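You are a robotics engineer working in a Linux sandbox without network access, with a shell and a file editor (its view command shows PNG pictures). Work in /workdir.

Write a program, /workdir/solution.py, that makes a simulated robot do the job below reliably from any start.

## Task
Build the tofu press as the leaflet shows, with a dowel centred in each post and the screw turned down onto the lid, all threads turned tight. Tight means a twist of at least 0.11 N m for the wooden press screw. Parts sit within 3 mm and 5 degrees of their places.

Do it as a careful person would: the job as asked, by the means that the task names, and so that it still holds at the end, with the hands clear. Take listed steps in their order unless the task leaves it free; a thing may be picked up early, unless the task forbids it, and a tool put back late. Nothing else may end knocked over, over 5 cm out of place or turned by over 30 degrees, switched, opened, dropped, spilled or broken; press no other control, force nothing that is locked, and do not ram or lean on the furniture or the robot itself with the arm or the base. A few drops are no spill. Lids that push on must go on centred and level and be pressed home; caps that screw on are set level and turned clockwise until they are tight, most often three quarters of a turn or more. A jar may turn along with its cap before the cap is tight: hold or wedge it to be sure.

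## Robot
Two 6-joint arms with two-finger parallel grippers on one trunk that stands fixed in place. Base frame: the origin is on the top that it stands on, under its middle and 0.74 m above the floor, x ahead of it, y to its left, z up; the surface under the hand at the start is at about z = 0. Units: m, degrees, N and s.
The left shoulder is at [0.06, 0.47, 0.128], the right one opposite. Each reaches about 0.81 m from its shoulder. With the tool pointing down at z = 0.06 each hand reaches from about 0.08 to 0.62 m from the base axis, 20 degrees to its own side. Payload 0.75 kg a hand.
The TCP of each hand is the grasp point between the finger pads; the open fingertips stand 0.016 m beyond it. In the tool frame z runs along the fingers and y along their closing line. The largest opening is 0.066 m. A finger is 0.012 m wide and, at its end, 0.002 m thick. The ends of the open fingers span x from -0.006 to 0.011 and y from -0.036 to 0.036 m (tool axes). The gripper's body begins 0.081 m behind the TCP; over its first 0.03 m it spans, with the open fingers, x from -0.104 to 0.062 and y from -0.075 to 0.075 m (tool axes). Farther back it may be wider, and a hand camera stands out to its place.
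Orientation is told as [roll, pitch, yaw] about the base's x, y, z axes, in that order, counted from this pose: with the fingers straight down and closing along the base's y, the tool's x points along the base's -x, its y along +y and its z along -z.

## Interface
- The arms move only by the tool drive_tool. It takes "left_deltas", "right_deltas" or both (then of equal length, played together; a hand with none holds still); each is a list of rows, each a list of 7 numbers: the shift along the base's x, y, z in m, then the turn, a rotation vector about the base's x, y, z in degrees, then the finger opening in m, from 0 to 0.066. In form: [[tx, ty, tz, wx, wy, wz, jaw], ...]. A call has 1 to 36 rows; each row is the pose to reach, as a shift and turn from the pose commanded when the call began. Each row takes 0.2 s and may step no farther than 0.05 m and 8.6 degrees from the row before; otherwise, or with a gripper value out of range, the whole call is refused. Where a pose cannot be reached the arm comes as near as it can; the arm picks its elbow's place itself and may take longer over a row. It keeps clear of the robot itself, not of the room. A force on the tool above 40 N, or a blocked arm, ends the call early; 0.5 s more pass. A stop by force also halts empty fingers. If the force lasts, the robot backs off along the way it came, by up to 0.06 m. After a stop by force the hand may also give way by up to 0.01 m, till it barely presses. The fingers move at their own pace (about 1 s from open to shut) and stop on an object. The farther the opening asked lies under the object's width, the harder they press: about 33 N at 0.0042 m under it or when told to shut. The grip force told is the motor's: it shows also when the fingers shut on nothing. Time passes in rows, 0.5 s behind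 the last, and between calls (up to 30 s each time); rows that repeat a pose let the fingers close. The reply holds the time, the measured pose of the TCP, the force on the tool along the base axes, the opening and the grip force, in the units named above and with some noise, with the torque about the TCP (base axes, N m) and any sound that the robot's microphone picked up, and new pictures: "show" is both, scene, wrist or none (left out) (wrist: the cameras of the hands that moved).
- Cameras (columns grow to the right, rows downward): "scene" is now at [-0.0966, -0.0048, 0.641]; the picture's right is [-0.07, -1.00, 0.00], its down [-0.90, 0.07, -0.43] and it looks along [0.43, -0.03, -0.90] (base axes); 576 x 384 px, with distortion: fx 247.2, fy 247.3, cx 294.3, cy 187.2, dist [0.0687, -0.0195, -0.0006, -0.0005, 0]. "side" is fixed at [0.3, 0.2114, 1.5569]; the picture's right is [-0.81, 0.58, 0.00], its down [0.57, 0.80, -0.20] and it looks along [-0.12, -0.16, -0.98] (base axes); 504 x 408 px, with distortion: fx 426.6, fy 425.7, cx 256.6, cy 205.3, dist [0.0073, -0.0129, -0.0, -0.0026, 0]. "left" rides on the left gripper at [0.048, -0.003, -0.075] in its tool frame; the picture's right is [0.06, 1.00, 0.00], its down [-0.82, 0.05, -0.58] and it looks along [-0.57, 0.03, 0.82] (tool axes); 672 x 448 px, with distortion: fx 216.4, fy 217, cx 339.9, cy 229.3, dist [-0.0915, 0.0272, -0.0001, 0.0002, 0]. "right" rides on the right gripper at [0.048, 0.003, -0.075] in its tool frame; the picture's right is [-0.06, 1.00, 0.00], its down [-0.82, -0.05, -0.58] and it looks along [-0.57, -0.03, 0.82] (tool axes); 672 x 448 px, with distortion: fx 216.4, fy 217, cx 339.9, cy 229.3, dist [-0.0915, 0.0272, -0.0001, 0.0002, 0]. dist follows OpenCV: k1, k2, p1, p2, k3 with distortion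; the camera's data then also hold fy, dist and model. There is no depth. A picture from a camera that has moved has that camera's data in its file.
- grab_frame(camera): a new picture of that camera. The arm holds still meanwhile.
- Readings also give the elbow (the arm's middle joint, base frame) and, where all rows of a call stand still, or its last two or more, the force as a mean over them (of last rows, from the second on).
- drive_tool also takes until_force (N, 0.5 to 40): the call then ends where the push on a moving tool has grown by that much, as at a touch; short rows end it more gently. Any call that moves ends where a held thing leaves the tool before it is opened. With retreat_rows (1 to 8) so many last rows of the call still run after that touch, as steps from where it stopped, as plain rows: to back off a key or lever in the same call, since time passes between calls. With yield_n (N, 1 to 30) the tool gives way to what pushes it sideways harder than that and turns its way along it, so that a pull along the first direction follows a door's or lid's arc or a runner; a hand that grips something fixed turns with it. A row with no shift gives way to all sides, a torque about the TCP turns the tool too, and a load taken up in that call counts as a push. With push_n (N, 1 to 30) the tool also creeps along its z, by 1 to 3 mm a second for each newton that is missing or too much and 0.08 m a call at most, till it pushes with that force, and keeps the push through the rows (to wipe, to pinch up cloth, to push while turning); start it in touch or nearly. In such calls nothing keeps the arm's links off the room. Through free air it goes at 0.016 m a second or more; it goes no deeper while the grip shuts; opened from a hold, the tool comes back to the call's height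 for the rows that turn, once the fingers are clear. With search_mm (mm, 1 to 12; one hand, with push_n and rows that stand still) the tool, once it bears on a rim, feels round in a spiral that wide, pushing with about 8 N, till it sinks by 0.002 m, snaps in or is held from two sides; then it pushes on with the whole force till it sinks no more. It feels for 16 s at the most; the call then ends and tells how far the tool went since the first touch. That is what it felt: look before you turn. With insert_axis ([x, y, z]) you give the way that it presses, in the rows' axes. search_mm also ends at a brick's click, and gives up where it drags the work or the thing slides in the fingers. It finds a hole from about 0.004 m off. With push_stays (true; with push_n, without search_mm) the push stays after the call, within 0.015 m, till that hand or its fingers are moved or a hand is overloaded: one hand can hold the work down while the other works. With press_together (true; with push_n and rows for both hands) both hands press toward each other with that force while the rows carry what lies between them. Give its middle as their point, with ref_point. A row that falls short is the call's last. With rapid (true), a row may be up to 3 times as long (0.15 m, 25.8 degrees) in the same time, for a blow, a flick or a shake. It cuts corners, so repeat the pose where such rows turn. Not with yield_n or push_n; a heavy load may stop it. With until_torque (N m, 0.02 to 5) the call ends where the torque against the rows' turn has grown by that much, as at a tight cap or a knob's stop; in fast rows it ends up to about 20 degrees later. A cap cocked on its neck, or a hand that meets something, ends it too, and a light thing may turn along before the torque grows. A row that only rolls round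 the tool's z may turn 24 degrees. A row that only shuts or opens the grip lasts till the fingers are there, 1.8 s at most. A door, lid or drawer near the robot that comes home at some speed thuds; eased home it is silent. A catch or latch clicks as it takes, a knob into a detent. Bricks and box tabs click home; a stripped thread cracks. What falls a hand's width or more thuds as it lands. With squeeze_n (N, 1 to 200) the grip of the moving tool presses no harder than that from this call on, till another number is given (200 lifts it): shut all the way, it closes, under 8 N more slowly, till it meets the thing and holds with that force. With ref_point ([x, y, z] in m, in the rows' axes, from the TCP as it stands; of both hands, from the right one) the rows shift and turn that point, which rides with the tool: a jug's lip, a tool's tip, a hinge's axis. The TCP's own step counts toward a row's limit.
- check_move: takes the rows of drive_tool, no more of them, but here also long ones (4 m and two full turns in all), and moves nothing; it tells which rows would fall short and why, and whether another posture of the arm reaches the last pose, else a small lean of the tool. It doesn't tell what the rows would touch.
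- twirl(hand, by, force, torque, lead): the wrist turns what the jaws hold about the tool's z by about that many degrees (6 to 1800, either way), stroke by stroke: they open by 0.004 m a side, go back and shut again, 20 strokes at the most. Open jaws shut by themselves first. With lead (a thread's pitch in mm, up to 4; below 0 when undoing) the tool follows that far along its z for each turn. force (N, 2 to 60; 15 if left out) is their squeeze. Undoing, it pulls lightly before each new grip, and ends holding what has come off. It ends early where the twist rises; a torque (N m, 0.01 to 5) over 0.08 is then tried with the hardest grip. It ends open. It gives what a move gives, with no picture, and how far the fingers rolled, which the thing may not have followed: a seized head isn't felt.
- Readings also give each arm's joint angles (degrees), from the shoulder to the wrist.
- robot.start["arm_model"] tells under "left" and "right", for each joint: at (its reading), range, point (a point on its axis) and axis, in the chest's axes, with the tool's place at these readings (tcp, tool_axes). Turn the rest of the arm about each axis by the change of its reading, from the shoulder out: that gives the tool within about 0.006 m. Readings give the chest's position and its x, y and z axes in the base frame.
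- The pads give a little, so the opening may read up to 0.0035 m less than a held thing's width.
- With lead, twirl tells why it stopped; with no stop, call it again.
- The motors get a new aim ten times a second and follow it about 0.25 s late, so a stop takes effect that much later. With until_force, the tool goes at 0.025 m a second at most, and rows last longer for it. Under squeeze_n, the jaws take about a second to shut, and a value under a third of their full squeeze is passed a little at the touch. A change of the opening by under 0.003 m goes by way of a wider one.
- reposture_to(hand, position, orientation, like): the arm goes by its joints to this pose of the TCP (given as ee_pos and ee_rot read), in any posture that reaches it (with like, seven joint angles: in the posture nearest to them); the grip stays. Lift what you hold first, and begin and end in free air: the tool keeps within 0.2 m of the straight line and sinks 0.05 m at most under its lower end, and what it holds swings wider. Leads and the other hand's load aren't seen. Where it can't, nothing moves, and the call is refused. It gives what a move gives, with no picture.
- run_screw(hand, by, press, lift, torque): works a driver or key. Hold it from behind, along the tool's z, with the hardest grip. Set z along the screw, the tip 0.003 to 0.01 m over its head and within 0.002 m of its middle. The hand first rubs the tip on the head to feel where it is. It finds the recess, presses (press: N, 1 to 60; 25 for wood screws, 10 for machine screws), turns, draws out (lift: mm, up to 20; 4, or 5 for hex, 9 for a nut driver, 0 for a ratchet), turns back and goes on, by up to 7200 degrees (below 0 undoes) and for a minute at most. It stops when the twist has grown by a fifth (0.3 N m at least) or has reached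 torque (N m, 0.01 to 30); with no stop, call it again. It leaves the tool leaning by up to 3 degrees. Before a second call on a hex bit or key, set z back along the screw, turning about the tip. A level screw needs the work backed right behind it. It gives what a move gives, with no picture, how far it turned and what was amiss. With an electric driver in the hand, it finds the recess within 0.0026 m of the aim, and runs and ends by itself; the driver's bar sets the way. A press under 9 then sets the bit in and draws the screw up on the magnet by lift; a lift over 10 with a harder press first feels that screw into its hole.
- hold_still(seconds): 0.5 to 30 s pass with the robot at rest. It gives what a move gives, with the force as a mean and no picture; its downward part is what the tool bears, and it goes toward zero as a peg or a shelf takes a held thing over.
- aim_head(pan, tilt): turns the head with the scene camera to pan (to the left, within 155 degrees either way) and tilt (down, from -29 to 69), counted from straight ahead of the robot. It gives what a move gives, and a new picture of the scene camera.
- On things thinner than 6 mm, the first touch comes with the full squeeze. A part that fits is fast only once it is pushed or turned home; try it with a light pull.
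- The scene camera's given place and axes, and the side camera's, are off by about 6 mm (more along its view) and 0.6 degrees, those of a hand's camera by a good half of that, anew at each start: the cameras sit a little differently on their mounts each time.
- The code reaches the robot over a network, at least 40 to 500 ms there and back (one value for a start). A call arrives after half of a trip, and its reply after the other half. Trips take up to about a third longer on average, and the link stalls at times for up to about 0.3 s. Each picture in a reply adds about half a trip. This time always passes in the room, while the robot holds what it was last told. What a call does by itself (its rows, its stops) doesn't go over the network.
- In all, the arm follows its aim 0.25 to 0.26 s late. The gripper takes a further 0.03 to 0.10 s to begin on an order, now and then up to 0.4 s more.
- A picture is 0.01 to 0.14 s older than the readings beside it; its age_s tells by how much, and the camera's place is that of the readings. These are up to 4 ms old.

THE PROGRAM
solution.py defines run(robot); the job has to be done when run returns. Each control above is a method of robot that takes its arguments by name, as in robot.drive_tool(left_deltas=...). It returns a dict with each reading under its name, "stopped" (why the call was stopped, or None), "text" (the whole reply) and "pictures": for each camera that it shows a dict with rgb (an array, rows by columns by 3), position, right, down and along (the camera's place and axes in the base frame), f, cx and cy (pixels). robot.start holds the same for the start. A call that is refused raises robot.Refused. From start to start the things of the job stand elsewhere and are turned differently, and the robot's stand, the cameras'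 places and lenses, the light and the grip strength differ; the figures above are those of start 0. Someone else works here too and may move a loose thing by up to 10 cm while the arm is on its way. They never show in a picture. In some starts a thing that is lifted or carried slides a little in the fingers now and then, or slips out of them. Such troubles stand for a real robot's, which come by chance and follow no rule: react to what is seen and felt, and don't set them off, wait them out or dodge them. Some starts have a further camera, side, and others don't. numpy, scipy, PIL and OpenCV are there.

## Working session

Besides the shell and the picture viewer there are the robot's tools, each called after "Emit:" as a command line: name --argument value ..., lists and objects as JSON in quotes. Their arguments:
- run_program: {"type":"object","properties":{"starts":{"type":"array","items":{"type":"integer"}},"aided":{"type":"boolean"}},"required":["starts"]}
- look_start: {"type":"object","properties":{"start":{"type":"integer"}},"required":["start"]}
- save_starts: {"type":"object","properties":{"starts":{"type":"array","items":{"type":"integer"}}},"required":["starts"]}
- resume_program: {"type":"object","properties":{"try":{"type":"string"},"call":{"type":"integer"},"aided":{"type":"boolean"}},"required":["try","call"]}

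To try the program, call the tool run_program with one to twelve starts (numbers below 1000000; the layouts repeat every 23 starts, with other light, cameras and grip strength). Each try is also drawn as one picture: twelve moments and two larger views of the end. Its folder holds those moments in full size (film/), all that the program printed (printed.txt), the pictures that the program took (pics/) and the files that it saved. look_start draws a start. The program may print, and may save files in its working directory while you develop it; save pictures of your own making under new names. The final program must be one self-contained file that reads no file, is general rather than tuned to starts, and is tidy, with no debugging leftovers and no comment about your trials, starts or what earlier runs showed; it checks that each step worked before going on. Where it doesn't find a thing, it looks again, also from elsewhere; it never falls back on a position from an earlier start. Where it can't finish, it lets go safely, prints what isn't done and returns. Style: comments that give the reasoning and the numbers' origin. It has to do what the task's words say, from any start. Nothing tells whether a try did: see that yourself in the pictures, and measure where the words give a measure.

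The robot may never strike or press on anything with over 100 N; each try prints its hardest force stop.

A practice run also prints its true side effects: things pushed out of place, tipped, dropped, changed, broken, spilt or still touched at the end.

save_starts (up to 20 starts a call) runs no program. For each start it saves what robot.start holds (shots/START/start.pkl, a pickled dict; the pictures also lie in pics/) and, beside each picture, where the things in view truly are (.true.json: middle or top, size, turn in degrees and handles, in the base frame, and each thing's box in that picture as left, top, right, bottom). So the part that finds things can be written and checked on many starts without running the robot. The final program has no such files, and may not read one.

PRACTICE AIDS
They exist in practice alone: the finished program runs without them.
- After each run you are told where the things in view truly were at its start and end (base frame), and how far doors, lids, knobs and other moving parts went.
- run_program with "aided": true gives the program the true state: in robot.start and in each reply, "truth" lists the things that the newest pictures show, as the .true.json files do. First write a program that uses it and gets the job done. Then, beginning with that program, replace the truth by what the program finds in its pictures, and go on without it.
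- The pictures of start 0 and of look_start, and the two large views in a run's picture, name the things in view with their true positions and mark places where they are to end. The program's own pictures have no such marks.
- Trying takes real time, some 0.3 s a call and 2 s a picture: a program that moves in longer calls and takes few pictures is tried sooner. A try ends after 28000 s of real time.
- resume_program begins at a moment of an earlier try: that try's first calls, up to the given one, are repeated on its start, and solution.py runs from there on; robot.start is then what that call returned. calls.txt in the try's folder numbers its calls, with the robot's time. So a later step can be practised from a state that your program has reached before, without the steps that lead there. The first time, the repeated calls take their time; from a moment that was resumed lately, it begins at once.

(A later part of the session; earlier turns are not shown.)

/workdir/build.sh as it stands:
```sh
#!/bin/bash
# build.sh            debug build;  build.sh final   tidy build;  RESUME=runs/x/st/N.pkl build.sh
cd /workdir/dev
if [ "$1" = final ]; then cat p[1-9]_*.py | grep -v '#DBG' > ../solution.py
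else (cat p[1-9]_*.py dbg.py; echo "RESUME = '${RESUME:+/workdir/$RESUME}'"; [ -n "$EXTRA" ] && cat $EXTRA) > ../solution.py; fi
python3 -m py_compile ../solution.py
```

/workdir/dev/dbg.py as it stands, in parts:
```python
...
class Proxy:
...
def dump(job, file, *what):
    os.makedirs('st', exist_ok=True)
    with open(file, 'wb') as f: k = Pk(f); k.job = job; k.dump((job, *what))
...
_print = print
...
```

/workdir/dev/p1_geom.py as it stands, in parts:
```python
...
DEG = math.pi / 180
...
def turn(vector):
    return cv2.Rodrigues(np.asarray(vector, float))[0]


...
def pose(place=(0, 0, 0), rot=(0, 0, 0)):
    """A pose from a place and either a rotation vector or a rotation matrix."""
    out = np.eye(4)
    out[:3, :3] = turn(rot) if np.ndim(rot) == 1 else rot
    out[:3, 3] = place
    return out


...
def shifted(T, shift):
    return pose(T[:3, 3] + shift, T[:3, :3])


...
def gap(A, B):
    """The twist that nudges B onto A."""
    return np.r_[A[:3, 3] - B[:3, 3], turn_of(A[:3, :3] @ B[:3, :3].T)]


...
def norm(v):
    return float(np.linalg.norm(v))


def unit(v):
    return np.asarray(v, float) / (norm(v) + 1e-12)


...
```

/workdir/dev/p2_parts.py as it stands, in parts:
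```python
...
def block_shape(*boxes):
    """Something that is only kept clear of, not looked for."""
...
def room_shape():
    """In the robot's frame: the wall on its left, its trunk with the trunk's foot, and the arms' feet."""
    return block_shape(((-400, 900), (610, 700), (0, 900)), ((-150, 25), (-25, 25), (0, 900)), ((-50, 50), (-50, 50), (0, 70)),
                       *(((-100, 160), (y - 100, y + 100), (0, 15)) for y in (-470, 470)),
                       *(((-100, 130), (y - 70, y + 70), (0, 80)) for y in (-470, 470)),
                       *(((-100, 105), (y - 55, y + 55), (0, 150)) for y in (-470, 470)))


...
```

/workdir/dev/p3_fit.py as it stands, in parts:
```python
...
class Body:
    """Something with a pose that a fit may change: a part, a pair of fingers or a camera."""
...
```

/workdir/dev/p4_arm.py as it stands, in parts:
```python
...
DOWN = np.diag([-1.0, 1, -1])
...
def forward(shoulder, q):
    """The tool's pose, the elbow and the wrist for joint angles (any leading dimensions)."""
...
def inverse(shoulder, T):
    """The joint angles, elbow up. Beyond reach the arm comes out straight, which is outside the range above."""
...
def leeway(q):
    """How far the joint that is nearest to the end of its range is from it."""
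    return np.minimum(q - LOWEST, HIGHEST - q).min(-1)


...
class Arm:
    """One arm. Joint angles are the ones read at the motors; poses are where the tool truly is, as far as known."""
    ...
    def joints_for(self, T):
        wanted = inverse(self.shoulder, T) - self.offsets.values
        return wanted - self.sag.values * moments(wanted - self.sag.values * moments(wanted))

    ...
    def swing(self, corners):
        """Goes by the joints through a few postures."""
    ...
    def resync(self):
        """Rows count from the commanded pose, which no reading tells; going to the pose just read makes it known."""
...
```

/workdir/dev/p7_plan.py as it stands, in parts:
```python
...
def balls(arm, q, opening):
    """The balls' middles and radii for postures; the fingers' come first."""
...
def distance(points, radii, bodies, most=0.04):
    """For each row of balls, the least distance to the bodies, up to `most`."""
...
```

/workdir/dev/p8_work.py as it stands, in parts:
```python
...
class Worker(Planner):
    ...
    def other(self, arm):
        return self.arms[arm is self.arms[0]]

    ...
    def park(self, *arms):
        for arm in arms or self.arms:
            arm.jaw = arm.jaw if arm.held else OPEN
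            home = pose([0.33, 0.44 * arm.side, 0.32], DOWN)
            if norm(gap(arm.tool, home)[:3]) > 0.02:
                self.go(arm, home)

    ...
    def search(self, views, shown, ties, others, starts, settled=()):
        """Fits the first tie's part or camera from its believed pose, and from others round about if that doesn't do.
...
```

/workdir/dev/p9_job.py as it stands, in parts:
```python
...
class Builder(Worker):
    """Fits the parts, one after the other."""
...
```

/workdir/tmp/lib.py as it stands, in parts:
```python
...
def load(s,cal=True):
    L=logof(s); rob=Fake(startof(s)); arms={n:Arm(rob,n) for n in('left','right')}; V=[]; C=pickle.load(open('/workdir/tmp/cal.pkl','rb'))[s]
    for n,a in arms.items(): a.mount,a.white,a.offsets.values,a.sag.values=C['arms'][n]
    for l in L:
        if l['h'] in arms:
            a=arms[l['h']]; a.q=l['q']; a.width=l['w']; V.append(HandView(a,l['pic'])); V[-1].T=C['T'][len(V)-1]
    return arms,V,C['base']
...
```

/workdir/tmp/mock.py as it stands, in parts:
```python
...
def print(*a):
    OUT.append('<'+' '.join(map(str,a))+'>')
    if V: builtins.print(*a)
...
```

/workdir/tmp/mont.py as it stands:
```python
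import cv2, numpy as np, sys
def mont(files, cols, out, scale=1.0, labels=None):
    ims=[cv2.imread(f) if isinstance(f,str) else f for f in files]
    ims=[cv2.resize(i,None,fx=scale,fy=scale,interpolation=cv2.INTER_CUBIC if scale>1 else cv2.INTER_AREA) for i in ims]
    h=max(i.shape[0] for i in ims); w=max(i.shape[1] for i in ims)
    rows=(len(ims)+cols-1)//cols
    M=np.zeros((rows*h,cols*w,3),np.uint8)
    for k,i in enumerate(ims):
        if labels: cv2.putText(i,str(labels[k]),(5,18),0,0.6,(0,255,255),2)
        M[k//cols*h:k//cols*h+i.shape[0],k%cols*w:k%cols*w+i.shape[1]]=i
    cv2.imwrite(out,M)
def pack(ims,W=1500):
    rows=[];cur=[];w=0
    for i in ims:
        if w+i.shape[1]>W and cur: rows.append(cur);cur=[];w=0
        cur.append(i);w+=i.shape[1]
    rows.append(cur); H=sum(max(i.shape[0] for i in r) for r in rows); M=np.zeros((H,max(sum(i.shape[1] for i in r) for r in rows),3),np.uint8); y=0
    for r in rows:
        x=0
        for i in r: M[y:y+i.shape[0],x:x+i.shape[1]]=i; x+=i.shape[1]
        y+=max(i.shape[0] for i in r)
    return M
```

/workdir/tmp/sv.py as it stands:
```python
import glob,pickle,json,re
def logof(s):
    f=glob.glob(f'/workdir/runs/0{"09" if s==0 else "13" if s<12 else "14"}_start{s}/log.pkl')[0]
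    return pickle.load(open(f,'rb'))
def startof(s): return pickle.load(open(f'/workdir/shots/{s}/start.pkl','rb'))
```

```bash
cd /workdir && cat dev/p2_*.py dev/dbg.py dev/x10.py tmp/st.py tmp/ed.py
```

```text
# ---------------------------------------------------------------- the parts
# Sizes in mm, measured in close pictures of the parts. Each origin is the middle of the part's bounding box,
# and z is up when the part sits in the finished press.

PALE, YELLOW, RED, BROWN, BLUE, TABLE, PAPER, UNKNOWN = range(8)


def base_shape():
    s = Shape()
    end = [(130, -85), (130, -15), (126.5, -11.5), (98.6, -11.5), (98.6, 11.5), (126.5, 11.5), (130, 15), (130, 85)]
    s.prism(end + [(-u, -v) for u, v in end], "z", 2.2, 20)
    s.box((-98.6, 98.6), (-14, 14), (2.2, 20), PALE)
    for k in (-1, 1):
        s.outline(rectangle(80.75, 5.7, 0, k * 45.05), "z", 20, 1, hole=True)
        runner = rectangle(127, 12, 0, k * 68)
        s.outline(runner, "z", -20, -1)
        s.walls(runner, "z", -20, 2.2)
        s.box((-127, 127), (k * 56, k * 80), (-20, 2.2), BROWN)
        s.box((-130, 130), (k * 13, k * 85), (2.2, 20), PALE)
    for u, v in itertools.product(range(-40, 41, 20), (-24, 0, 24)):
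        s.outline(circle(2.2, u, v, 8), "z", 20, 1, hole=True)
    return s.finish()


def long_shape():
    s = Shape()
    s.prism(mirrored([(78, -30), (80, -28), (80, 30), (65.7, 30), (65.7, 2.2), (54.3, 2.2), (54.3, 30)]), "y", -5, 5)
    s.box((-80, 80), (-5, 5), (-29.5, 2.2), YELLOW)
    s.box((-54.3, 54.3), (-5, 5), (1, 30), YELLOW)
    for k in (-1, 1):
        s.box((k * 65.7, k * 80), (-5, 5), (1, 30), YELLOW)
        for u, v in itertools.product((-36, -12, 12, 36), (-12, 8)):
            s.outline(circle(1.8, u, v, 8), "y", k * 5, k, hole=True)
    return s.finish((90, 0), (-90, 0), (180, 0))


def short_shape():
    s = Shape()
    s.prism(mirrored([(37.3, -27.5), (39.3, -24), (39.3, 0.4), (50.7, 0.4), (50.7, -24), (52.7, -27.5), (65, -27.5),
                      (65, 27.5)]), "y", -5, 5)
    s.box((-65, 65), (-5, 5), (0.4, 27.5), RED)
    s.box((-39.3, 39.3), (-5, 5), (-27, 1.4), RED)
    for k in (-1, 1):
        s.box((k * 50.7, k * 65), (-5, 5), (-27, 1.4), RED)
        for u, v in itertools.product((-22, 0, 22), (-14.5, 5.5)):
            s.outline(circle(1.8, u, v, 8), "y", k * 5, k, hole=True)
    return s.finish((90, 0), (-90, 0), (180, 0))


def lid_shape():
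    s = Shape()
    s.prism(mirrored([(51.5, -38.5), (53.5, -36.5), (53.5, 36.5), (51.5, 38.5)]), "z", -37.5, -25.5)
    s.prism(rectangle(19.7, 17.3), "z", -25.5, 37.5)
    s.box((-52.5, 52.5), (-37.5, 37.5), (-37.5, -25.5), YELLOW)
    s.box((-19.7, 19.7), (-17.3, 17.3), (-25.5, 37.5), PALE)
    for u, v in itertools.product((-38, 38), (-22, 0, 22)):
        s.outline(circle(1.8, u, v, 8), "z", -25.5, 1, hole=True)
    return s.finish((90, 0), (-90, 0), (0, 90), (0, -90), (180, 0))


def post_shape():
    s = Shape()
    s.prism(mirrored([(20, -82), (20, -69), (11, -66.5), (11, -48.2), (20, -48.2), (20, 32), (10, 32), (10, 78.5),
                      (8, 82)]), "x", -13, 13)
    for k in (-1, 1):
        s.outline(circle(6.5, 0, 59.5, 16), "y", k * 10, k, hole=True)
    for half, low, high in ((20, -82, -69), (11, -70, -47), (20, -48.2, 32), (10, 31, 81)):
        s.box((-13, 13), (-half, half), (low, high), PALE)
    return s.finish((90, 0), (-90, 0), (0, 90), (0, -90), (60, 0), (-60, 0), (0, 60), (0, -60))


def beam_shape():
    s = Shape()
    corner = [(134 + 6 * math.sin(a), -16 - 6 * math.cos(a)) for a in np.arange(5) * math.pi / 8]
    s.prism(mirrored(corner + [(u, -v) for u, v in corner[::-1]]), "z", -15, 5, smooth=True)
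    for k in (-1, 1):
        s.outline(rectangle(13.75, 10.75, k * 112.1), "z", 5, 1, hole=True)
        s.outline(rectangle(13.75, 10.75, k * 112.1), "z", -15, -1, hole=True)
    s.outline(circle(12.6, corners=24), "z", -15, -1, hole=True)
    s.prism(circle(22, corners=32), "z", 5, 13, smooth=True)
    s.outline(circle(12.6, corners=24), "z", 15, 1, hole=True)
    s.box((-138, 138), (-22, 22), (-15, 5), RED)
    s.box((-15, 15), (-15, 15), (5, 11), PALE)
    return s.finish((90, 0), (-90, 0), (180, 0))


def dowel_shape():
    s = Shape()
    s.ROUND = 0.002
    s.walls(circle(6), "y", -35.5, 35.5, smooth=True)
    for k in (-1, 1):
        s.outline(circle(4.7, corners=12), "y", k * 37, k)
    s.box((-4.2, 4.2), (-36, 36), (-4.2, 4.2), BROWN)
    return s.finish()


def screw_shape():
    s = Shape()
    s.ROUND = 0.007
    knob = [corner * (20.7 + 1.3 * math.cos(k * math.pi / 4)) for k, corner in enumerate(np.array(circle(1, corners=48)))]
    s.outline(knob, "z", 16.7, -1)
    s.walls([corner for corner in knob if norm(corner) > 21], "z", 16.7, 34.3, smooth=True)
    s.bevel(knob, 34.3, 39, 0.84)
    s.outline(circle(11.2), "z", -39, -1)
    s.walls(circle(11.2), "z", -39, 17, smooth=True)
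    s.box((-14, 14), (-14, 14), (17, 39), PALE)
    s.box((-7.5, 7.5), (-7.5, 7.5), (-39, 17), PALE)
    return s.finish((80, 0), (-80, 0), (180, 0))


def leaflet_shape():
    """An A3 sheet that leans back by 30 degrees on a stand; the origin is under the middle of its lower edge."""
    s = Shape()
    corners = [np.array(corner) for corner in ((0, -210, 6.5), (0, 210, 6.5), (148, 210, 264), (148, -210, 264))]
    s.lines = [(a, b, unit([-0.87, 0, 0.5]), unit([0.87, 0, -0.5]), False) for a, b in zip(corners, np.roll(corners, 1, 0))]
    s.box((0, 195), (-210, 210), (0, 5), PAPER)
    for step in np.arange(20) / 20:
        s.box((148 * step + 1, 148 * step + 12), (-210, 210), (258 * step, 258 * step + 13), PAPER)
    return s.finish()


def block_shape(*boxes):
    """Something that is only kept clear of, not looked for."""
    s = Shape()
    s.outline(rectangle(1, 1), "z", 0, 1)
    for box in boxes:
        s.box(*box, BLUE)
    return s.finish()


def rack_board_shape():
    """The left board with its four racks; the origin is on its top, and x points to the robot's right."""
    return block_shape(((-150, 150), (-130, 130), (-10, 0)),
                       *(((-103, -22), (y - 12, y + 12), (0, 14)) for y in (-90, -30, 30, 90)))


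def cradle_board_shape():
    """The right board with two ribs, four cradles, a round socket and two square ones."""
    return block_shape(((-150, 150), (-130, 130), (-10, 0)), ((-104, -66), (66, 104), (0, 26)),
                       *(((x - 4, x + 4), (-122, -78), (0, 13)) for x in (-70, 70)),
                       *(((x - 13, x + 13), (y - 4, y + 4), (0, 17)) for x in (-100, -30) for y in (-37, 8)),
                       *(((x - 21, x + 21), (60, 114), (0, 14)) for x in (38, 118)))


def room_shape():
    """In the robot's frame: the wall on its left, its trunk with the trunk's foot, and the arms' feet."""
    return block_shape(((-400, 900), (610, 700), (0, 900)), ((-150, 25), (-25, 25), (0, 900)), ((-50, 50), (-50, 50), (0, 70)),
                       *(((-100, 160), (y - 100, y + 100), (0, 15)) for y in (-470, 470)),
                       *(((-100, 130), (y - 70, y + 70), (0, 80)) for y in (-470, 470)),
                       *(((-100, 105), (y - 55, y + 55), (0, 150)) for y in (-470, 470)))


# Corners of one finger in the tool's frame, y counted from the pad outwards, triangulated from the hand's pictures.
FINGER = dict(tip=(8.48, 0.3, 15.54), back=(-1.53, 0.05, 14.67), root=(-25.06, 6.61, -50.88), strut=(6.82, 3.91, -24.91),
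              knee=(10.54, 6.06, -44.21), heel=(18.31, 6.98, -52.25), foot=(14.9, 7.48, -56.32),
              sole=(-4.88, 7.23, -56.45), flank=(16.55, 20.27, -25.95))
FINGER_EDGES = ("tip", "back"), ("back", "root"), ("strut", "knee"), ("knee", "heel"), ("foot", "sole"), ("tip", "flank")
# Two hulls that cover a finger and its carriage in the picture.
FINGER_HULLS = (list(FINGER.values()) + [(20, 27, -37), (-30, 8, -62)],
                [(20, 27, -37), (22, 50, -40), (20, 80, -47), (-5, 75, -65), (-30, 8, -62), (20, 6, -66)])


def fingers_shape(opening):
    s = Shape()
    s.SPACING = 1.2
    for k in (-1, 1):
        face = unit([0.5, -0.3 * k, -0.8])
        for edge in FINGER_EDGES:
            a, b = ((np.array(FINGER[name]) + [0, 500 * opening, 0]) * [1, k, 1] for name in edge)
            s.lines.append((a, b, face, -face, False))
    s.box((0, 1), (0, 1), (0, 1), BROWN)
    return s.finish()


import pickle, time, os, traceback
np.set_printoptions(precision=2, suppress=True, linewidth=220)
class Proxy:
    def __init__(s, robot, n=0): s.__dict__.update(r=robot, n=n, t=0, start=robot.start, Refused=robot.Refused, last=None, seen={})
    def __getattr__(s, name):
        def call(**kw):
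            s.n += 1; o = getattr(s.r, name)(**kw); s.t = o.get('time_s', s.t); s.last = o
            if o.get('truth'): s.seen = {**{k: t for k, t in s.seen.items() if k[0] not in [x['name'] for x in o['truth']]}, **{(t['name'], i): t for i, t in enumerate(o['truth'])}}
            with open('replies.pkl', 'ab') as f: pickle.dump((s.n, name, {k: v for k, v in kw.items() if 'deltas' not in k}, {**o, 'pictures': {c: {**p, 'rgb': int(p['rgb'][::7, ::7, :3].sum())} for c, p in o.get('pictures', {}).items()}}), f)
            if o.get('stopped') or o.get('sound') or o.get('sounds'): log('   !', name, o.get('stopped'), o.get('sound'), o.get('sounds'))
            return o
        return call
PX = None; SHOWN = [0]
def log(*a):
    s = f'{PX.n} {PX.t:.0f}s ' + ' '.join(str(x) for x in a)
    with open('log.txt', 'a') as f: f.write(s + '\n')
def mm(t): return '[' + ' '.join(f'{x:.1f}' for x in t[:3] * 1e3) + ' | ' + ' '.join(f'{x:.1f}' for x in t[3:] / DEG) + ']'
def truth(job, part):
    things = PX.seen.values() if hasattr(PX, 'seen') else []
    b = [t for t in things if 'base' in t['name']]; own = [t for t in things if part.name.split()[-1] == t['name'].split()[-1] and part.name.split()[0] in t['name']]
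    if not b or not own: return ''
    B = pose(b[0]['centre'], b[0]['yaw'] * DEG * Z); B = B @ pose(rot=Z * math.pi * (B[:3, 0] @ job.base.T[:3, 0] < 0)); rel = (inv(job.base.T) @ part.T)[:3, 3]
    return 'err ' + str(np.round(min((rel - apply(inv(B), t['centre']) for t in own), key=norm) * 1e3, 1))
def show(tag, views, bodies):
    ims = []
    for v in views:
        im = v.rgb[..., ::-1]; im = cv2.convertScaleAbs(im, alpha=230 / np.percentile(im, 99)); im = cv2.resize(im, None, fx=1.5, fy=1.5, interpolation=cv2.INTER_CUBIC)
        for b in bodies:
            e = Edges(v, b, bodies, 2)
            if not len(e.index): continue
            for p, k in zip(e.pixels, e.match(0.9)[1] / e.share): cv2.circle(im, tuple(int(x) for x in ((p + 0.5) * 1.5 - 0.5) * 16), 14, (0, 255, 0) if k > 0.4 else (255, 0, 255), -1, cv2.LINE_AA, 4)
        ims.append(im)
    os.makedirs('ov', exist_ok=True); cv2.imwrite(f'ov/{PX.n:04d}_{tag}.jpg', np.hstack(ims), [1, 85])
_follow = Arm.follow
def follow(self, path, pressing=False, **stops):
    r = dict(n=PX.n, h=self.name, q0=self.q, c0=self.command, path=path[-3:], first=path[0], held=self.held and self.held.name, pressing=pressing); _follow(self, path, pressing, **stops); r.update(q=self.q, c=self.command)
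    with open('follow.pkl', 'ab') as f: pickle.dump(r, f)
Arm.follow = follow
class Pk(pickle.Pickler):
    def persistent_id(s, o):
        if o is PX: return 'robot'
        if isinstance(o, type) and o.__name__ in globals() and globals()[o.__name__] is o and o.__module__ == Pk.__module__: return 'c:' + o.__name__
        if isinstance(o, Step): return 's:' + o.name
        if isinstance(o, HandView): return 'none'
        for p in s.job.parts + [s.job.base]:
            if o is p.shape or o is p.grasps: return 'none'
class Un(pickle.Unpickler):
    def persistent_load(s, k): return None if k == 'none' else PX if k == 'robot' else globals()[k[2:]] if k[0] == 'c' else next(x for x in STEPS if x.name == k[2:])
def dump(job, file, *what):
    os.makedirs('st', exist_ok=True)
    with open(file, 'wb') as f: k = Pk(f); k.job = job; k.dump((job, *what))
def restore(file):
    job, tag, args = Un(open(file, 'rb')).load(); base, fresh = make_parts(); fresh['base'] = [base]; job.fixtures[0].shape = room_shape()
    for p in job.parts + [job.base]: p.shape, p.grasps, p.refits = fresh[p.name][0].shape, fresh[p.name][0].grasps, getattr(p, 'refits', 0)
    for a in job.arms:
        w, a.width = a.width, a.width if a.held else OPEN; a.view = HandView(a, pickle.load(open('/workdir/shots/0/start.pkl', 'rb'))['pictures'][a.name]); a.width = w
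    return job, tag, args
def mark(job, tag, *args):
    log('MARK', tag); dump(job, f'st/{PX.n}.pkl', tag, args)
def traced(name):
    f = getattr(Worker, name)
    def g(self, *a, **k):
        if PX.r is not None: dump(self, f'st/{"i" if name == "inspect" else "m"}{PX.n}.pkl', name, a)
        return f(self, *a, **k)
    setattr(Worker, name, g)
for _n in ('measure', 'spot', 'see_grip', 'inspect'): traced(_n)
_print = print
def print(*a): log('PRINT', *a); _print(PX.n, *a)
def screw_truth(arm):
    if not PX.start.get('truth'): return ''
    if arm.twist > 0.11: arm.look()
    else: return ''
    return [(t['centre'], t['yaw']) for t in PX.last['truth'] if t['name'] in ('wooden press screw', 'tofu press base', 'press beam')]
OVERDO = ()
def overdo(job, arm, idle):
    if PX.start['left_ee_pos'][0] not in OVERDO: return
    for k in range(30):
        arm.wind(2 * DEG, 2 * DEG, PITCH); log('   over', round(arm.command[5] / DEG, 1), round(arm.q[5] / DEG, 1), round(arm.twist - idle, 3), screw_truth(arm))
        if arm.aim[5] > 166 * DEG: break
AFTER = lambda job: None
def run(robot):
    global PX
    PX = Proxy(robot); t0 = time.process_time()
    try:
        if RESUME and robot.start['time_s'] > 1:
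            PX.n = int(os.path.basename(RESUME)[:-4]); job, tag, args = restore(RESUME)
            if tag == 'carried': job.fit(*args)
        else: job = Builder(PX)
        job.build(); AFTER(job)
    except Exception:
        print(traceback.format_exc()[-900:])
    log('END cpu', round(time.process_time() - t0))
    _print(*open('log.txt').read().splitlines()[-1:], sep='\n')
def run(robot):
    global PX
    PX = Proxy(robot); J = Builder(PX); rng = np.random.default_rng(0); out = []
    for a in J.arms: a.resync()
    J.park()
    for a in J.arms:
        n = 0
        while n < 220:
            ang = rng.uniform(-100, 60) * DEG * a.side; r = rng.uniform(0.09, 0.2)
            R = turn(rng.normal(size=3) * (1, 1, 0) * 14 * DEG) @ turn(rng.uniform(-math.pi, math.pi) * Z) @ DOWN
            T = pose([0.06 + r * math.cos(ang), 0.47 * a.side + r * math.sin(ang), rng.uniform(0.02, 0.09)], R)
            A = shifted(T, 0.13 * np.array([math.cos(ang), math.sin(ang), 0]) * 0.6 + 0.06 * Z)
            q = inverse(a.shoulder, np.array([A, T])); S = forward(a.shoulder, a.command)[0]
            path = inverse(a.shoulder, between(S, A, np.linspace(0, 1, 20)))
            if leeway(q).min() < 0 or leeway(path).min() < 0 or np.abs(np.diff(path, axis=0)).max() > 0.5 or np.abs(q[0] - q[1]).max() > 1: continue
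            m, rad = balls(a, q[1:], 0.03); c = distance(m[:, :22], rad[:22], J.fixtures, 0.1)[0]
            if not -0.015 < c < 0.04: continue
            n += 1
            rows = [[*(gap(P, S) / [1, 1, 1, DEG, DEG, DEG]).tolist(), 0.03] for P in (A, T)]
            try: t = robot.check_move(**{a.name + '_deltas': rows})['text']
            except robot.Refused as e: t = 'REFUSED ' + str(e)
            out.append((a.name, A, T, c, t))
    pickle.dump(out, open('chk.pkl', 'wb')); _print(out[0][-1][:400], out[1][-1][:400])
import sys; sys.path.insert(0,'/workdir/tmp')
from mont import *
from sv import *
exec(compile(open('/workdir/solution.py').read(),'solution.py','exec'))
import builtins; print=builtins.print
def log(*a): print(*a)
_show=show
def loadall(f):
    out=[]
    with open(f,'rb') as h:
        while True:
            try: out.append(pickle.load(h))
            except EOFError: return out
_P={}
def picsof(run):
    if run not in _P:
        c=f'/workdir/runs/{run}/sums.pkl'
        if not os.path.exists(c): pickle.dump({int(cv2.imread(f)[::7,::7].sum()):f for f in glob.glob(f'/workdir/runs/{run}/pics/*.png')},open(c,'wb'))
        _P[run]=pickle.load(open(c,'rb')),{r[0]:r for r in loadall(f'/workdir/runs/{run}/replies.pkl')}
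    return _P[run]
class Replay:
    r=None;t=0
    def __init__(s,run,n): s.run,s.n=run,n
    def grab_frame(s,camera):
        s.n+=1; S,R=picsof(s.run); o=dict(R[s.n][3]); o['pictures']={c:{**p,'rgb':cv2.imread(S[p['rgb']])[...,::-1]} for c,p in o['pictures'].items()}; return o
def state(run,n,m=''):
    global PX
    PX=Replay(run,n); return restore(f'/workdir/runs/{run}/st/{m}{n}.pkl')
def replay(run,n):
    J,name,a=state(run,n,'m'); os.chdir('/workdir/tmp'); return J,a,getattr(J,name)(*a)
def sub(f,a,b,n=1):
    f='/workdir/dev/'+[x for x in __import__('os').listdir('/workdir/dev') if x.startswith(f) and x.endswith('.py')][0]
    s=open(f).read(); assert s.count(a)>=1,(f,a); open(f,'w').write(s.replace(a,b) if n==0 else s.replace(a,b,n))
```

```bash
cd /workdir && ./build.sh && cat > tmp/c1.py <<'E'
from st import *
import re
D=pickle.load(open('/workdir/runs/026_start26/chk.pkl','rb'))
from collections import Counter
print(Counter(re.sub(r'[-\d.]+','#',d[-1])[:260] for d in D).most_common(8))
for d in D[:6]: print(round(d[3],3), d[-1][:330])
E
cd tmp && timeout 100 python3 c1.py 2>&1 | tail -20 | cut -c1-2000
```

```text
[("left hand would fall short: row # (row #: the arm would meet the robot's body; short by # m and # degrees; no clear posture reaches the last pose from here)", 114), ("right hand would fall short: row # (row #: the arm would meet the robot's body; short by # m and # degrees; no clear posture reaches the last pose from here)", 113), ('every row is in reach', 97), ("right hand would fall short: row # (row #: the arm would meet the robot's body; short by # m and # degrees; no clear posture reaches the last pose from here; it does with the tool turned by [#, #, #] degrees about the base axes)", 63), ("left hand would fall short: row # (row #: the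 arm would meet the robot's body; short by # m and # degrees; no clear posture reaches the last pose from here; it does with the tool turned by [#, #, #] degrees about the base axes)", 53)]
0.0 left hand would fall short: row 2 (row 2: the arm would meet the robot's body; short by 0.029 m and 0.0 degrees; no clear posture reaches the last pose from here)
-0.01 left hand would fall short: row 2 (row 2: the arm would meet the robot's body; short by 0.062 m and 0.0 degrees; no clear posture reaches the last pose from here)
0.003 left hand would fall short: row 2 (row 2: the arm would meet the robot's body; short by 0.028 m and 0.0 degrees; no clear posture reaches the last pose from here)
0.004 left hand would fall short: row 2 (row 2: the arm would meet the robot's body; short by 0.048 m and 0.0 degrees; no clear posture reaches the last pose from here)
0.009 left hand would fall short: row 2 (row 2: the arm would meet the robot's body; short by 0.019 m and 0.0 degrees; no clear posture reaches the last pose from here; it does with the tool turned by [5.0, 14.0, -3.0] degrees about the base axes)
0.005 left hand would fall short: row 2 (row 2: the arm would meet the robot's body; short by 0.031 m and 0.0 degrees; no clear posture reaches the last pose from here)
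```

```bash
cd /workdir/tmp && cat > c1.py <<'E'
from st import *
import re
D=pickle.load(open('/workdir/runs/026_start26/chk.pkl','rb'))
class A_: pass
st0=pickle.load(open('/workdir/shots/0/start.pkl','rb'))
class R_: start=st0
arms={n:Arm(R_,n) for n in ('left','right')}
for a in arms.values(): a.sag.values=a.sag.values*0
room=[Body(np.eye(4),room_shape())]
out=[]
for name,A,T,c,t in D:
    a=arms[name]; m=re.search(r"row 2: the arm would meet the robot's body; short by ([\d.]+) m",t)
    if m:
        s=float(m.group(1)); B=shifted(T,unit(A[:3,3]-T[:3,3])*s); k=1
    elif 'every' in t: B=T;k=0
    else: continue
    q=inverse(a.shoulder,B[None]); mid,rad=balls(a,q,0.03)
    d=np.array([distance(mid[:,j:j+1],rad[j:j+1],room,0.1)[0] for j in range(22)])
    out.append((k,d.min(),d.argmin(),name,B,mid[0,:22],rad[:22],s if k else 0))
pickle.dump(out,open('c1.pkl','wb'))
b=[o for o in out if o[0]]; f=[o for o in out if not o[0]]
print(len(b),len(f)); print('boundary clearance pct',np.percentile([o[1] for o in b],[0,10,50,90,97,100])*1e3)
print('free',np.percentile([o[1] for o in f],[0,10,50,90,100])*1e3)
from collections import Counter
for j in range(22):
    v=[o[1]*1e3 for o in b if o[2]==j]
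    if v: print(j,len(v),np.percentile(v,[0,50,90,100]))
for o in sorted(b,key=lambda o:-o[1])[:14]:
    print(o[3],round(o[1]*1e3),o[2],(o[4][:3,3]-arms[o[3]].shoulder*[1,1,0])*1e3,(o[5][o[2]]-arms[o[3]].shoulder*[1,1,0])*1e3,o[7])
E
timeout 100 python3 c1.py 2>&1 | tail -40 | cut -c1-200
```

```text
343 97
boundary clearance pct [-26.48   5.62  29.25  46.01  49.99  55.66]
free [-10.83   1.95  25.99  37.39  39.55]
0 31 [ 9.18 33.46 47.22 49.04]
1 6 [28.13 34.3  46.33 53.9 ]
2 5 [18.66 38.18 46.93 51.32]
3 9 [27.44 32.55 38.63 50.6 ]
5 26 [ 1.78 30.09 46.67 48.65]
6 51 [-2.75 36.61 47.82 52.78]
7 3 [29.2  30.64 33.52 34.24]
8 8 [21.67 39.53 48.26 50.19]
9 5 [17.71 34.52 38.17 39.51]
10 1 [9.32 9.32 9.32 9.32]
11 21 [11.59 30.7  46.15 52.8 ]
12 52 [-26.48  28.58  43.25  51.83]
13 39 [ 4.05 30.37 44.38 50.14]
17 39 [-3.63 17.34 37.55 55.66]
18 34 [-11.29  17.73  39.49  48.69]
19 10 [-0.97 12.4  24.37 25.53]
21 3 [-13.12  15.85  29.05  32.35]
left 56 17 [170.95  23.2   43.78] [125.86 -42.51 149.56] 0.025
right 54 1 [143.33  11.33  92.41] [129.11  -1.2   93.32] 0.024
right 53 11 [146.18 -44.31  95.78] [113.82 -47.77 155.1 ] 0.036
left 53 6 [158.82  -3.88  59.17] [146.59 -16.34  48.59] 0.049
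right 52 6 [137.52 -61.71 105.05] [125.38 -50.34  93.21] 0.037
left 52 12 [150.78 -10.82  71.02] [118.06  10.94 171.  ] 0.073
right 51 2 [142.99  50.12  85.14] [129.85  33.65  94.2 ] 0.045
right 51 6 [135.   -43.13 108.01] [124.08 -33.96  93.4 ] 0.061
right 51 3 [145.47 -67.01  75.2 ] [129.25 -61.67 108.56] 0.027
left 50 8 [138.03  17.91  86.4 ] [127.98   0.14  96.87] 0.055
left 50 13 [  18.84 -149.29   70.65] [ -29.71 -127.8   164.04] 0.064
right 50 13 [152.05 -25.03  84.87] [110.83 -38.05 183.21] 0.013
right 49 0 [154.43 -13.28  62.82] [135.76 -10.53  55.03] 0.03
left 49 6 [136.15  -8.81  95.25] [123.13 -21.4   85.83] 0.038
```

```bash
cd /workdir/tmp && cat > c2.py <<'E'
from st import *
from scipy.optimize import least_squares
out=pickle.load(open('c1.pkl','rb'))
k=np.array([o[0] for o in out]); side=np.array([1 if o[3]=='left' else -1 for o in out])
M=np.array([o[5] for o in out]); rad=out[0][6]
M=M-np.stack([0*side+0.0598,0.47*side,0*side],1)[:,None]
def model(p):
    # upright capsule(s) and per-group radii
    x0,R,h,x1,R1,h1,a,b,c=p
    d0=np.sqrt((M[...,0]-x0)**2+M[...,1]**2+np.maximum(M[...,2]-h,0)**2)-R
    d1=np.sqrt((M[...,0]-x1)**2+M[...,1]**2+np.maximum(M[...,2]-h1,0)**2)-R1
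    extra=np.r_[np.zeros(12),a,a,0,0,b,b,c,c,0,0]
    return (np.minimum(d0,d1)-rad-extra).min(1)
def res(p):
    d=model(p); return np.where(k==1,d,np.minimum(d,0))*1e3
best=None
for s in range(12):
    rng=np.random.default_rng(s)
    r=least_squares(res,np.array([0,.1,.1,-.03,.1,.05,0,0,0])+rng.normal(size=9)*.015,loss='soft_l1',f_scale=3)
    if best is None or r.cost<best.cost: best=r
print(best.x*1e3,best.cost); d=model(best.x)*1e3
print(np.percentile(d[k==1],[0,5,25,50,75,95,99,100]),np.percentile(d[k==0],[0,5,25,50]))
# axis-only
Tz=np.array([o[4] for o in out]); P=Tz[:,:3,3]-np.stack([0*side+0.0598,0.47*side,0*side],1)
zs=np.array([0.016,0,-.03,-.06,-.09,-.12,-.16,-.2]); Q=P[:,None]+zs[None,:,None]*Tz[:,None,:3,2]
def model2(p):
    x0,h=p[:2]; return (np.sqrt((Q[...,0]-x0)**2+Q[...,1]**2+np.maximum(Q[...,2]-h,0)**2)-p[2:]).min(1)
r=least_squares(lambda p:np.where(k==1,model2(p),np.minimum(model2(p),0))*1e3,np.r_[0,.1,np.ones(8)*.14],loss='soft_l1',f_scale=3); print(r.x*1e3,r.cost)
d=model2(r.x)*1e3;print(np.percentile(d[k==1],[0,5,25,50,75,95,99,100]),np.percentile(d[k==0],[0,5,25,50]))
import matplotlib
E
timeout 200 python3 c2.py 2>&1 | tail -12 | cut -c1-200; grep -n "meet the robot\|out of reach" ../runs/025_start*/log.txt | cut -c1-200 | head
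```

```text
[ 10.15 121.32  41.46 -26.11 119.83  56.45  -4.81 -32.78 -33.38] 3721.9815521477985
[-32.64 -10.84  -3.44   0.29   5.     9.37  11.6   13.5 ] [-30.7   -6.76   1.28   8.9 ]
[  8.75  36.09  88.61 146.22 155.64 172.33 147.64 186.63 147.16 140.  ] 7894.119129507605
[-36.13 -22.01  -6.9    1.43   7.39  13.32  16.01  18.61] [-30.95 -20.24  -4.53   8.47]
Traceback (most recent call last):
  File "/workdir/tmp/c2.py", line 30, in <module>
    import matplotlib
ModuleNotFoundError: No module named 'matplotlib'
../runs/025_start26/log.txt:631:615 1154s PRINT trouble: the right hand stopped: out of reach
../runs/025_start33/log.txt:122:159 376s PRINT trouble: the left hand stopped: out of reach
```

```bash
cd /workdir/tmp && cat > c3.py <<'E'
from st import *
from scipy.optimize import least_squares
out=pickle.load(open('c1.pkl','rb'))
k=np.array([o[0] for o in out]); side=np.array([1 if o[3]=='left' else -1 for o in out])
M=np.array([o[5] for o in out]); rad=out[0][6]
M=M-np.stack([0*side+0.0598,0.47*side,0*side],1)[:,None]
for n in (12,16,22):
  def model(p): return (np.linalg.norm(M[:,:n]-[p[0],0,p[1]],axis=-1)-rad[:n]-p[2]).min(1)
  r=least_squares(lambda p:np.where(k==1,model(p),np.minimum(model(p),0))*1e3,[0,.05,.12],loss='soft_l1',f_scale=3); d=model(r.x)*1e3
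  print(n,r.x*1e3,round(r.cost),np.percentile(d[k==1],[0,5,25,50,75,95,99,100]),np.percentile(d[k==0],[0,5,25,50]))
for s in range(23):
    T=json.load(open(glob.glob(f'/workdir/shots/{s}/pics/*scene*.true.json')[0]))
    T=T['things'] if isinstance(T,dict) else T
    o=[]
    for t in T:
        if 'centre' in t:
            c=np.array(t['centre']); d=min(norm(c[:2]-[.06,.47]),norm(c[:2]-[.06,-.47]))
            if d<.22: o.append((t['name'][-14:],round(d*1e3)))
    print(s,o)
E
timeout 200 python3 c3.py 2>&1 | tail -30 | cut -c1-220
```

```text
12 [  6.24  40.36 124.92] 4061 [-33.54 -11.7   -3.84   0.51   5.17  10.49  13.24  22.07] [-30.32  -8.32   0.48   8.44]
16 [  5.99  41.85 124.04] 3956 [-33.26 -11.9   -3.58   0.52   4.93   9.84  12.81  14.36] [-29.88  -7.73   0.18   9.03]
22 [  8.67  25.05 128.47] 5584 [-30.83 -19.3   -5.71   1.26   5.24  10.68  12.33  16.92] [-28.92 -14.31  -3.46   4.56]
0 [('press post', 206), ('ort mould side', 193)]
1 [('mould lid', 178), ('press beam', 182)]
2 [('ort mould side', 170)]
3 [('ort mould side', 206), ('en press screw', 159)]
4 [('ort mould side', 217)]
5 [('ort mould side', 208), ('mould lid', 217)]
6 [('ort mould side', 183), ('press beam', 203)]
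7 [('ort mould side', 197), ('press beam', 210)]
8 [('ort mould side', 205)]
9 [('press beam', 215)]
10 [('ort mould side', 210), ('ort mould side', 150)]
11 [('ort mould side', 219)]
12 [('ort mould side', 165)]
13 [('ort mould side', 185), ('press beam', 198)]
14 [('ort mould side', 177)]
15 [('ort mould side', 214), ('ort mould side', 156)]
16 [('ort mould side', 172), ('press beam', 189)]
17 [('ort mould side', 218), ('ort mould side', 158), ('mould lid', 212)]
18 [('ort mould side', 168), ('mould lid', 190), ('press beam', 173)]
19 [('ort mould side', 197), ('press post', 189), ('ort mould side', 139)]
20 [('ort mould side', 218)]
21 [('ort mould side', 215)]
22 [('ort mould side', 166), ('mould lid', 204)]
```

```bash
cd /workdir/tmp && cat mock.py; cat x1.py | head -40
```

```text
"""mock.py layout[:seed] ...  ideal robot, vision stubbed; seed>0 injects drops"""
exec(open('/workdir/tmp/x1.py').read().split("if __name__")[0].replace('Planner(Fake(startof(s)))','Builder(Mock(startof(s)))'))
import traceback, builtins
V=int(os.environ.get('V',0)); OUT=[]
def log(*a):
    if V>1 or V and str(a[0])[0].isupper(): builtins.print(*a)
    if a[0] in('PLAN','ASIDE','REFIT'): OUT.append({'PLAN':'','ASIDE':'via-','REFIT':'re-'}[a[0]]+a[1][:2]+str(a[2])[0].upper()+(f'{a[3]:.1f}' if a[0]=='PLAN' else ''))
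    if a[0]=='DRAGGED': OUT.append('drag')
def print(*a):
    OUT.append('<'+' '.join(map(str,a))+'>')
    if V: builtins.print(*a)
def mark(*a): pass
show=overdo=mark
def mm(t): return ''
truth=screw_truth=lambda *a:''
class Mock:
    class Refused(Exception): pass
    def __init__(s,start): s.start=start; s.t=0; s.q={}; s.cmd={}; s.w={'left':OPEN,'right':OPEN}; s.lost={}; s.drop=0; s.hits=set()
    def reply(s,stopped=None):
        o={'stopped':stopped,'text':''}
        for a in s.J.arms:
            T=forward(a.shoulder,s.q[a.name])[0]; o[a.name+'_ee_pos']=T[:3,3]; o[a.name+'_ee_rot']=Rotation.from_matrix(T[:3,:3]@DOWN).as_euler('xyz',degrees=True); o[a.name+'_gripper_width']=s.w[a.name]
            tw=0.05
            if a.held and a.held.name=='screw': tw+=max(0,0.154-(a.tool_at(s.q[a.name])@a.held.grip)[2,3])*300*(norm((a.held.T-s.J.base.T)[:2,3])<0.02)
            o[a.name+'_wrist_torque']=-tw*T[:3,2]
        return o
    def reposture_to(s,hand,position,orientation):
        a=s.J.arms[hand=='right']; s.cmd[hand]=forward(a.shoulder,s.q[hand])[0]; return s.reply()
    def hold_still(s,seconds): s.t+=seconds; return s.reply()
    def drive_tool(s,until_torque=None,**k):
        (h,rows),=k.items(); h=h[:-7]; a=s.J.arms[h=='right']; rows=np.array(rows); T0=last=s.cmd[h]; qs=[]; assert 1<=len(rows)<=36 and 0<=rows[0,6]<=0.066
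        for r in rows:
            T=nudged(T0,r[:6]*[1,1,1,DEG,DEG,DEG]); g=gap(T,last); assert norm(g[:3])<=0.05 and norm(g[3:])<=8.6*DEG,g; last=T
            c=inverse(a.shoulder,T); c=c+a.DROOP*moments(c); b=0.85*(a.LAG+[0,0.045*DEG,0,0,0,0]*np.abs(moments(c))); s.q[h]=np.clip(s.q[h],c-b,c+b); qs.append(s.q[h])
        s.cmd[h]=T; s.t+=0.2*len(rows)+0.8
        s.w[h]=rows[-1,6] or (a.grasp.width-0.001 if a.held or s.w[h]>0.001 else 0)
        near=[p for p in s.J.parts+[s.J.base] if s.J.tried in p.grasps and p.T is not None and norm((p.T-a.tool)[:3,3])<0.2]
        c=s.J.clearance(a,np.array(qs),s.w[h],near).min()
        if c<-0.001: s.hits.add(f'{h[0]}:{OUT[-1] if OUT else ""}:{c*1e3:.0f}')
        p=a.held
        if p and p is not s.J.base and not p.has_sat and p.place is None and s.rng.random()<s.drop:
            T=a.tool_at(s.q[h])@p.grip; tips=[t for t in p.shape.stances if p.name=='screw' or round(norm(t)/DEG)%90==0]; R=turn(tips[s.rng.integers(len(tips))])
            if p.name=='screw' and 1<norm(turn_of(R))<2: R=turn(80*DEG*X)
            keep,s.J.kept_free=s.J.kept_free,[]; s.lost[p]=min(itertools.islice(s.J.free_spots(p,R),150),key=lambda S:norm((S-T)[:2,3])); s.J.kept_free=keep
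            s.w[h]=0; OUT.append(f'DROP-{p.name[:2]}{np.round(R[2]).astype(int).tolist()}'); s.cmd[h]=forward(a.shoulder,s.q[h])[0]; return s.reply('left the tool')
        return s.reply()
def survey(self):
    self.park(); self.robot.t+=100; self.calibrated=True
    for p,T in self.robot.lost.items(): p.T=T; p.level()
    self.robot.lost={}
def measure(self,arm,*w,unsure=()):
    if arm.held: self.check_hold(arm)
    for p in self.fitted(): p.T=self.base.T@p.seat
Worker.survey=survey; Worker.measure=measure; Worker.spot=lambda s,a,p:None; Worker.see_grip=lambda s,a:s.check_hold(a)
def inspect(self,part,arm,*w): self.measure(arm); part.level(); part.seat=inv(self.base.T)@part.T
Worker.inspect=inspect
if not os.environ.get('WATCH'): Worker.watch=lambda *a:[]
import signal
def _to(*a): raise RuntimeError("TIMEOUT")
signal.signal(signal.SIGALRM,_to)
def mockrun(s,seed=0):
    signal.alarm(int(os.environ.get("TO",90)))
    global J
    OUT.clear(); t=time.time(); J=world(s); R=J.robot; R.J=J; R.rng=np.random.default_rng([s,seed]); R.drop=0.05*(seed>0); J.chance=np.random.default_rng(seed)
    for a in J.arms: R.q[a.name]=a.q; a.view=HandView(a,R.start['pictures'][a.name])
    try: J.build()
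    except Exception: OUT.append("TIMEOUT" if "TIMEOUT" in traceback.format_exc() else traceback.format_exc()[-700:])
    builtins.print(f'{s}:{seed}',' '.join(OUT).replace('<The press is built and its screw is tight.>','OK').replace('<trouble: the left hand stopped: left the tool>','').replace('<trouble: the right hand stopped: left the tool>','')[:int(os.environ.get('W',420))],sorted(R.hits),f'{R.t:.0f}s cpu {time.time()-t:.0f}',flush=True)
if __name__=='__main__':
    for x in sys.argv[1:]: mockrun(*map(int,x.split(':')))
exec(open('/workdir/tmp/lib.py').read())
NM={'long mould side':'long side','short mould side':'short side','mould lid':'lid','press post':'post','press beam':'beam','beam dowel':'dowel','wooden press screw':'screw'}
def world(s):
    P=Planner(Fake(startof(s))); C=pickle.load(open('/workdir/tmp/cal.pkl','rb'))[s]; D=pickle.load(open(f'/workdir/tmp/det{s}.pkl','rb'))
    for a in P.arms: a.mount,a.white,a.offsets.values,a.sag.values=C['arms'][a.name]; a.q=a.joints_for(pose([0.33,0.44*a.side,0.32],DOWN))
    P.base.T=C['base']
    for n,T in D['parts'][1:]:
        if 'dowel' in n: y=T[:3,1]; x=unit(np.cross(y,Z)); T=pose(T[:3,3],np.c_[x,y,np.cross(x,y)])
        next(p for p in P.kinds[NM[n]] if p.T is None).T=T
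    for T in D['boards']:
        if T[1,0]>0: T=T@pose(rot=Z*math.pi)
        P.boards.append(Body(T,rack_board_shape() if T[1,3]>0 else cradle_board_shape()))
    P.leaflet=Body(D['leaf'],leaflet_shape()); P.fixtures+=P.boards+[P.leaflet]
    return P
if __name__=='__main__':
  for s in map(int,sys.argv[1:]):
    t=time.time(); P=world(s); t1=time.time(); S=P.choose_site(); print(s,'site',S[:2,3]*1e3,round(yaw_of(S)/DEG),'from',(P.base.T[:2,3]*1e3).round(),round(yaw_of(P.base.T)/DEG),end=' ')
    ways=list(itertools.islice(P.base_ways(S),8))
    if not ways: print('NO WAY'); continue
    bl=[P.in_the_way(w,P.loose(),0.012) for w in ways]; k=int(np.argmin([len(b) for b in bl])); w=ways[k]; print(len(ways),k,[b.name for b in bl[k]],end=' ')
    for b in bl[k]: b.T=None
    for i in range(4):
        d=P.drag_plan(w)
        if d is None: print('NO DRAG',end=''); break
        print(d[0].name,len(d[2]),'/',len(w),round(d[1].cost,2),end='; '); w=w[len(d[2])-1:]; P.base.T=w[0]
        if len(w)==1: break
    print(round(t1-t,1),round(time.time()-t1,1))
```

```bash
cd /workdir && cat > dev/x11.py <<'E'
def run(robot):
    global PX
    PX = Proxy(robot); J = Builder(PX); rng = np.random.default_rng(0); out = []
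    for a in J.arms: a.resync()
    J.park()
    trunk = [Body(np.eye(4), block_shape(((-150, 25), (-25, 25), (0, 900)), ((-50, 50), (-50, 50), (0, 70))))]
    def probe(a, kind, A, T):
        q = inverse(a.shoulder, np.array([A, T])); S = forward(a.shoulder, a.command)[0]
        path = np.vstack([np.linspace(a.command, q[0], 6)[1:], q[1:]])
        rows = [[*(gap(P, S) / [1, 1, 1, DEG, DEG, DEG]).tolist(), 0.05] for P in forward(a.shoulder, path)[0]]
        try: t = robot.check_move(**{a.name + '_deltas': rows})['text']
        except robot.Refused as e: t = 'REFUSED ' + str(e)
        out.append((kind, a.name, A, T, J.other(a).q, t))
    def sample(a, centre, spreadz):
        eye = centre + rng.normal(size=3) * spreadz
        R = turn(rng.normal(size=3) * (1, 1, 0) * 35 * DEG) @ turn(rng.uniform(-math.pi, math.pi) * Z) @ DOWN
        T = pose(eye, R); A = shifted(T, 0.09 * unit(eye - centre + [0.03, 0.06 * a.side, 0]))
        q = inverse(a.shoulder, np.array([A, T]))
        if leeway(q).min() < 0.05 or np.abs(q[0] - q[1]).max() > 0.8 or eye[2] < 0.02: return None
        return A, T, q
    for a in J.arms:
        n = 0
        while n < 70:
            s = sample(a, np.array([0, 0, rng.uniform(0.03, 0.3)]), np.array([0.1, 0.1, 0.01]))
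            if s is None or s[1][0, 3] < -0.03: continue
            A, T, q = s; c = distance(*balls(a, np.vstack([np.linspace(a.q, q[0], 8), q[1:]]), 0.05), trunk, 0.1)
            if not (-0.01 < c[-1] < 0.04 and c[:-1].min() > 0.06): continue
            n += 1; probe(a, 'trunk', A, T)
    for a, W in ((J.arms[0], pose([0.3, 0, 0.2], DOWN)), (J.arms[0], pose([0.3, 0, 0.2], turn([0.4, 0.3, 0]) @ turn(1.3 * Z) @ DOWN)), (J.arms[1], pose([0.3, 0.02, 0.2], turn([-0.3, 0, 0]) @ turn(-2 * Z) @ DOWN))):
        o = J.other(a); J.park(); o.swing([o.joints_for(W)]); theirs, tr = balls(o, o.q[None], o.jaw); n = 0
        while n < 60:
            s = sample(a, np.array([0.3, 0, 0.26]), np.array([0.1, 0.1, 0.08]))
            if s is None: continue
            A, T, q = s; m, r = balls(a, np.vstack([np.linspace(a.q, q[0], 8), q[1:]]), 0.05)
            c = ((np.linalg.norm(m[:, :, None] - theirs[0], axis=-1) - tr).min(2) - r).min(1)
            if not (0 < c[-1] < 0.05 and c[:-1].min() > 0.07): continue
            n += 1; probe(a, 'hand', A, T)
    J.park()
    pickle.dump(out, open('chk.pkl', 'wb')); _print(out[0][-1][:200], out[-1][-1][:200])
E
EXTRA=x11.py ./build.sh
```

```text
(no output)
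```

Emit:
run_program --starts '[26]'

```text
start 26: the program ran to its end; ended at 109 s after 330 calls; force stops 0; side effects: none; picture: runs/027_start26/film.png
truly, at the start (base frame, m): tofu press base middle [0.199, -0.027, 0.02], turned 5.0 degrees; long mould side middle [0.45, 0.437, 0.04], turned -90.0 degrees; short mould side middle [0.326, 0.448, 0.038], turned -90.0 degrees; press post middle [0.336, -0.421, 0.092], turned 103.0 degrees; beam dowel middle [0.354, -0.249, 0.024], turned -89.0 degrees; long mould side middle [0.39, 0.437, 0.04], turned -90.0 degrees; short mould side middle [0.266, 0.448, 0.038], turned -90.0 degrees; press post middle [0.349, -0.363, 0.092], turned 12.0 degrees; beam dowel middle [0.355, -0.319, 0.024], turned -89.0 degrees; mould lid middle [0.21, 0.218, 0.044], turned -44.0 degrees; press beam middle [0.27, -0.351, 0.033], turned -89.0 degrees; wooden press screw middle [0.162, -0.348, 0.039], turned 177.0 degrees; blue draining board middle [0.355, 0.382, 0.011], turned -90.0 degrees; blue draining board middle [0.37, -0.349, 0.018], turned -89.0 degrees; tofu press leaflet middle [0.629, 0.049, 0.133], turned -91.0 degrees
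truly, at the end (base frame, m): tofu press base middle [0.199, -0.027, 0.02], turned 5.0 degrees; long mould side middle [0.45, 0.437, 0.04], turned -90.0 degrees; short mould side middle [0.326, 0.448, 0.038], turned -90.0 degrees; press post middle [0.336, -0.421, 0.092], turned 103.0 degrees; beam dowel middle [0.354, -0.249, 0.024], turned -89.0 degrees; long mould side middle [0.39, 0.437, 0.04], turned -90.0 degrees; short mould side middle [0.266, 0.448, 0.038], turned -90.0 degrees; press post middle [0.349, -0.363, 0.092], turned 12.0 degrees; beam dowel middle [0.355, -0.319, 0.024], turned -89.0 degrees; mould lid middle [0.21, 0.218, 0.044], turned -44.0 degrees; press beam middle [0.27, -0.351, 0.033], turned -89.0 degrees; wooden press screw middle [0.162, -0.348, 0.039], turned 177.0 degrees; blue draining board middle [0.355, 0.382, 0.011], turned -90.0 degrees; blue draining board middle [0.37, -0.349, 0.018], turned -89.0 degrees
left hand would fall short: row 5, 6 (row 5: joint 5 at its end (1 is at the shoulder); short by 0.093 m and 243.0 degrees; another posture of the arm reaches the last pose) every row is in reach
```

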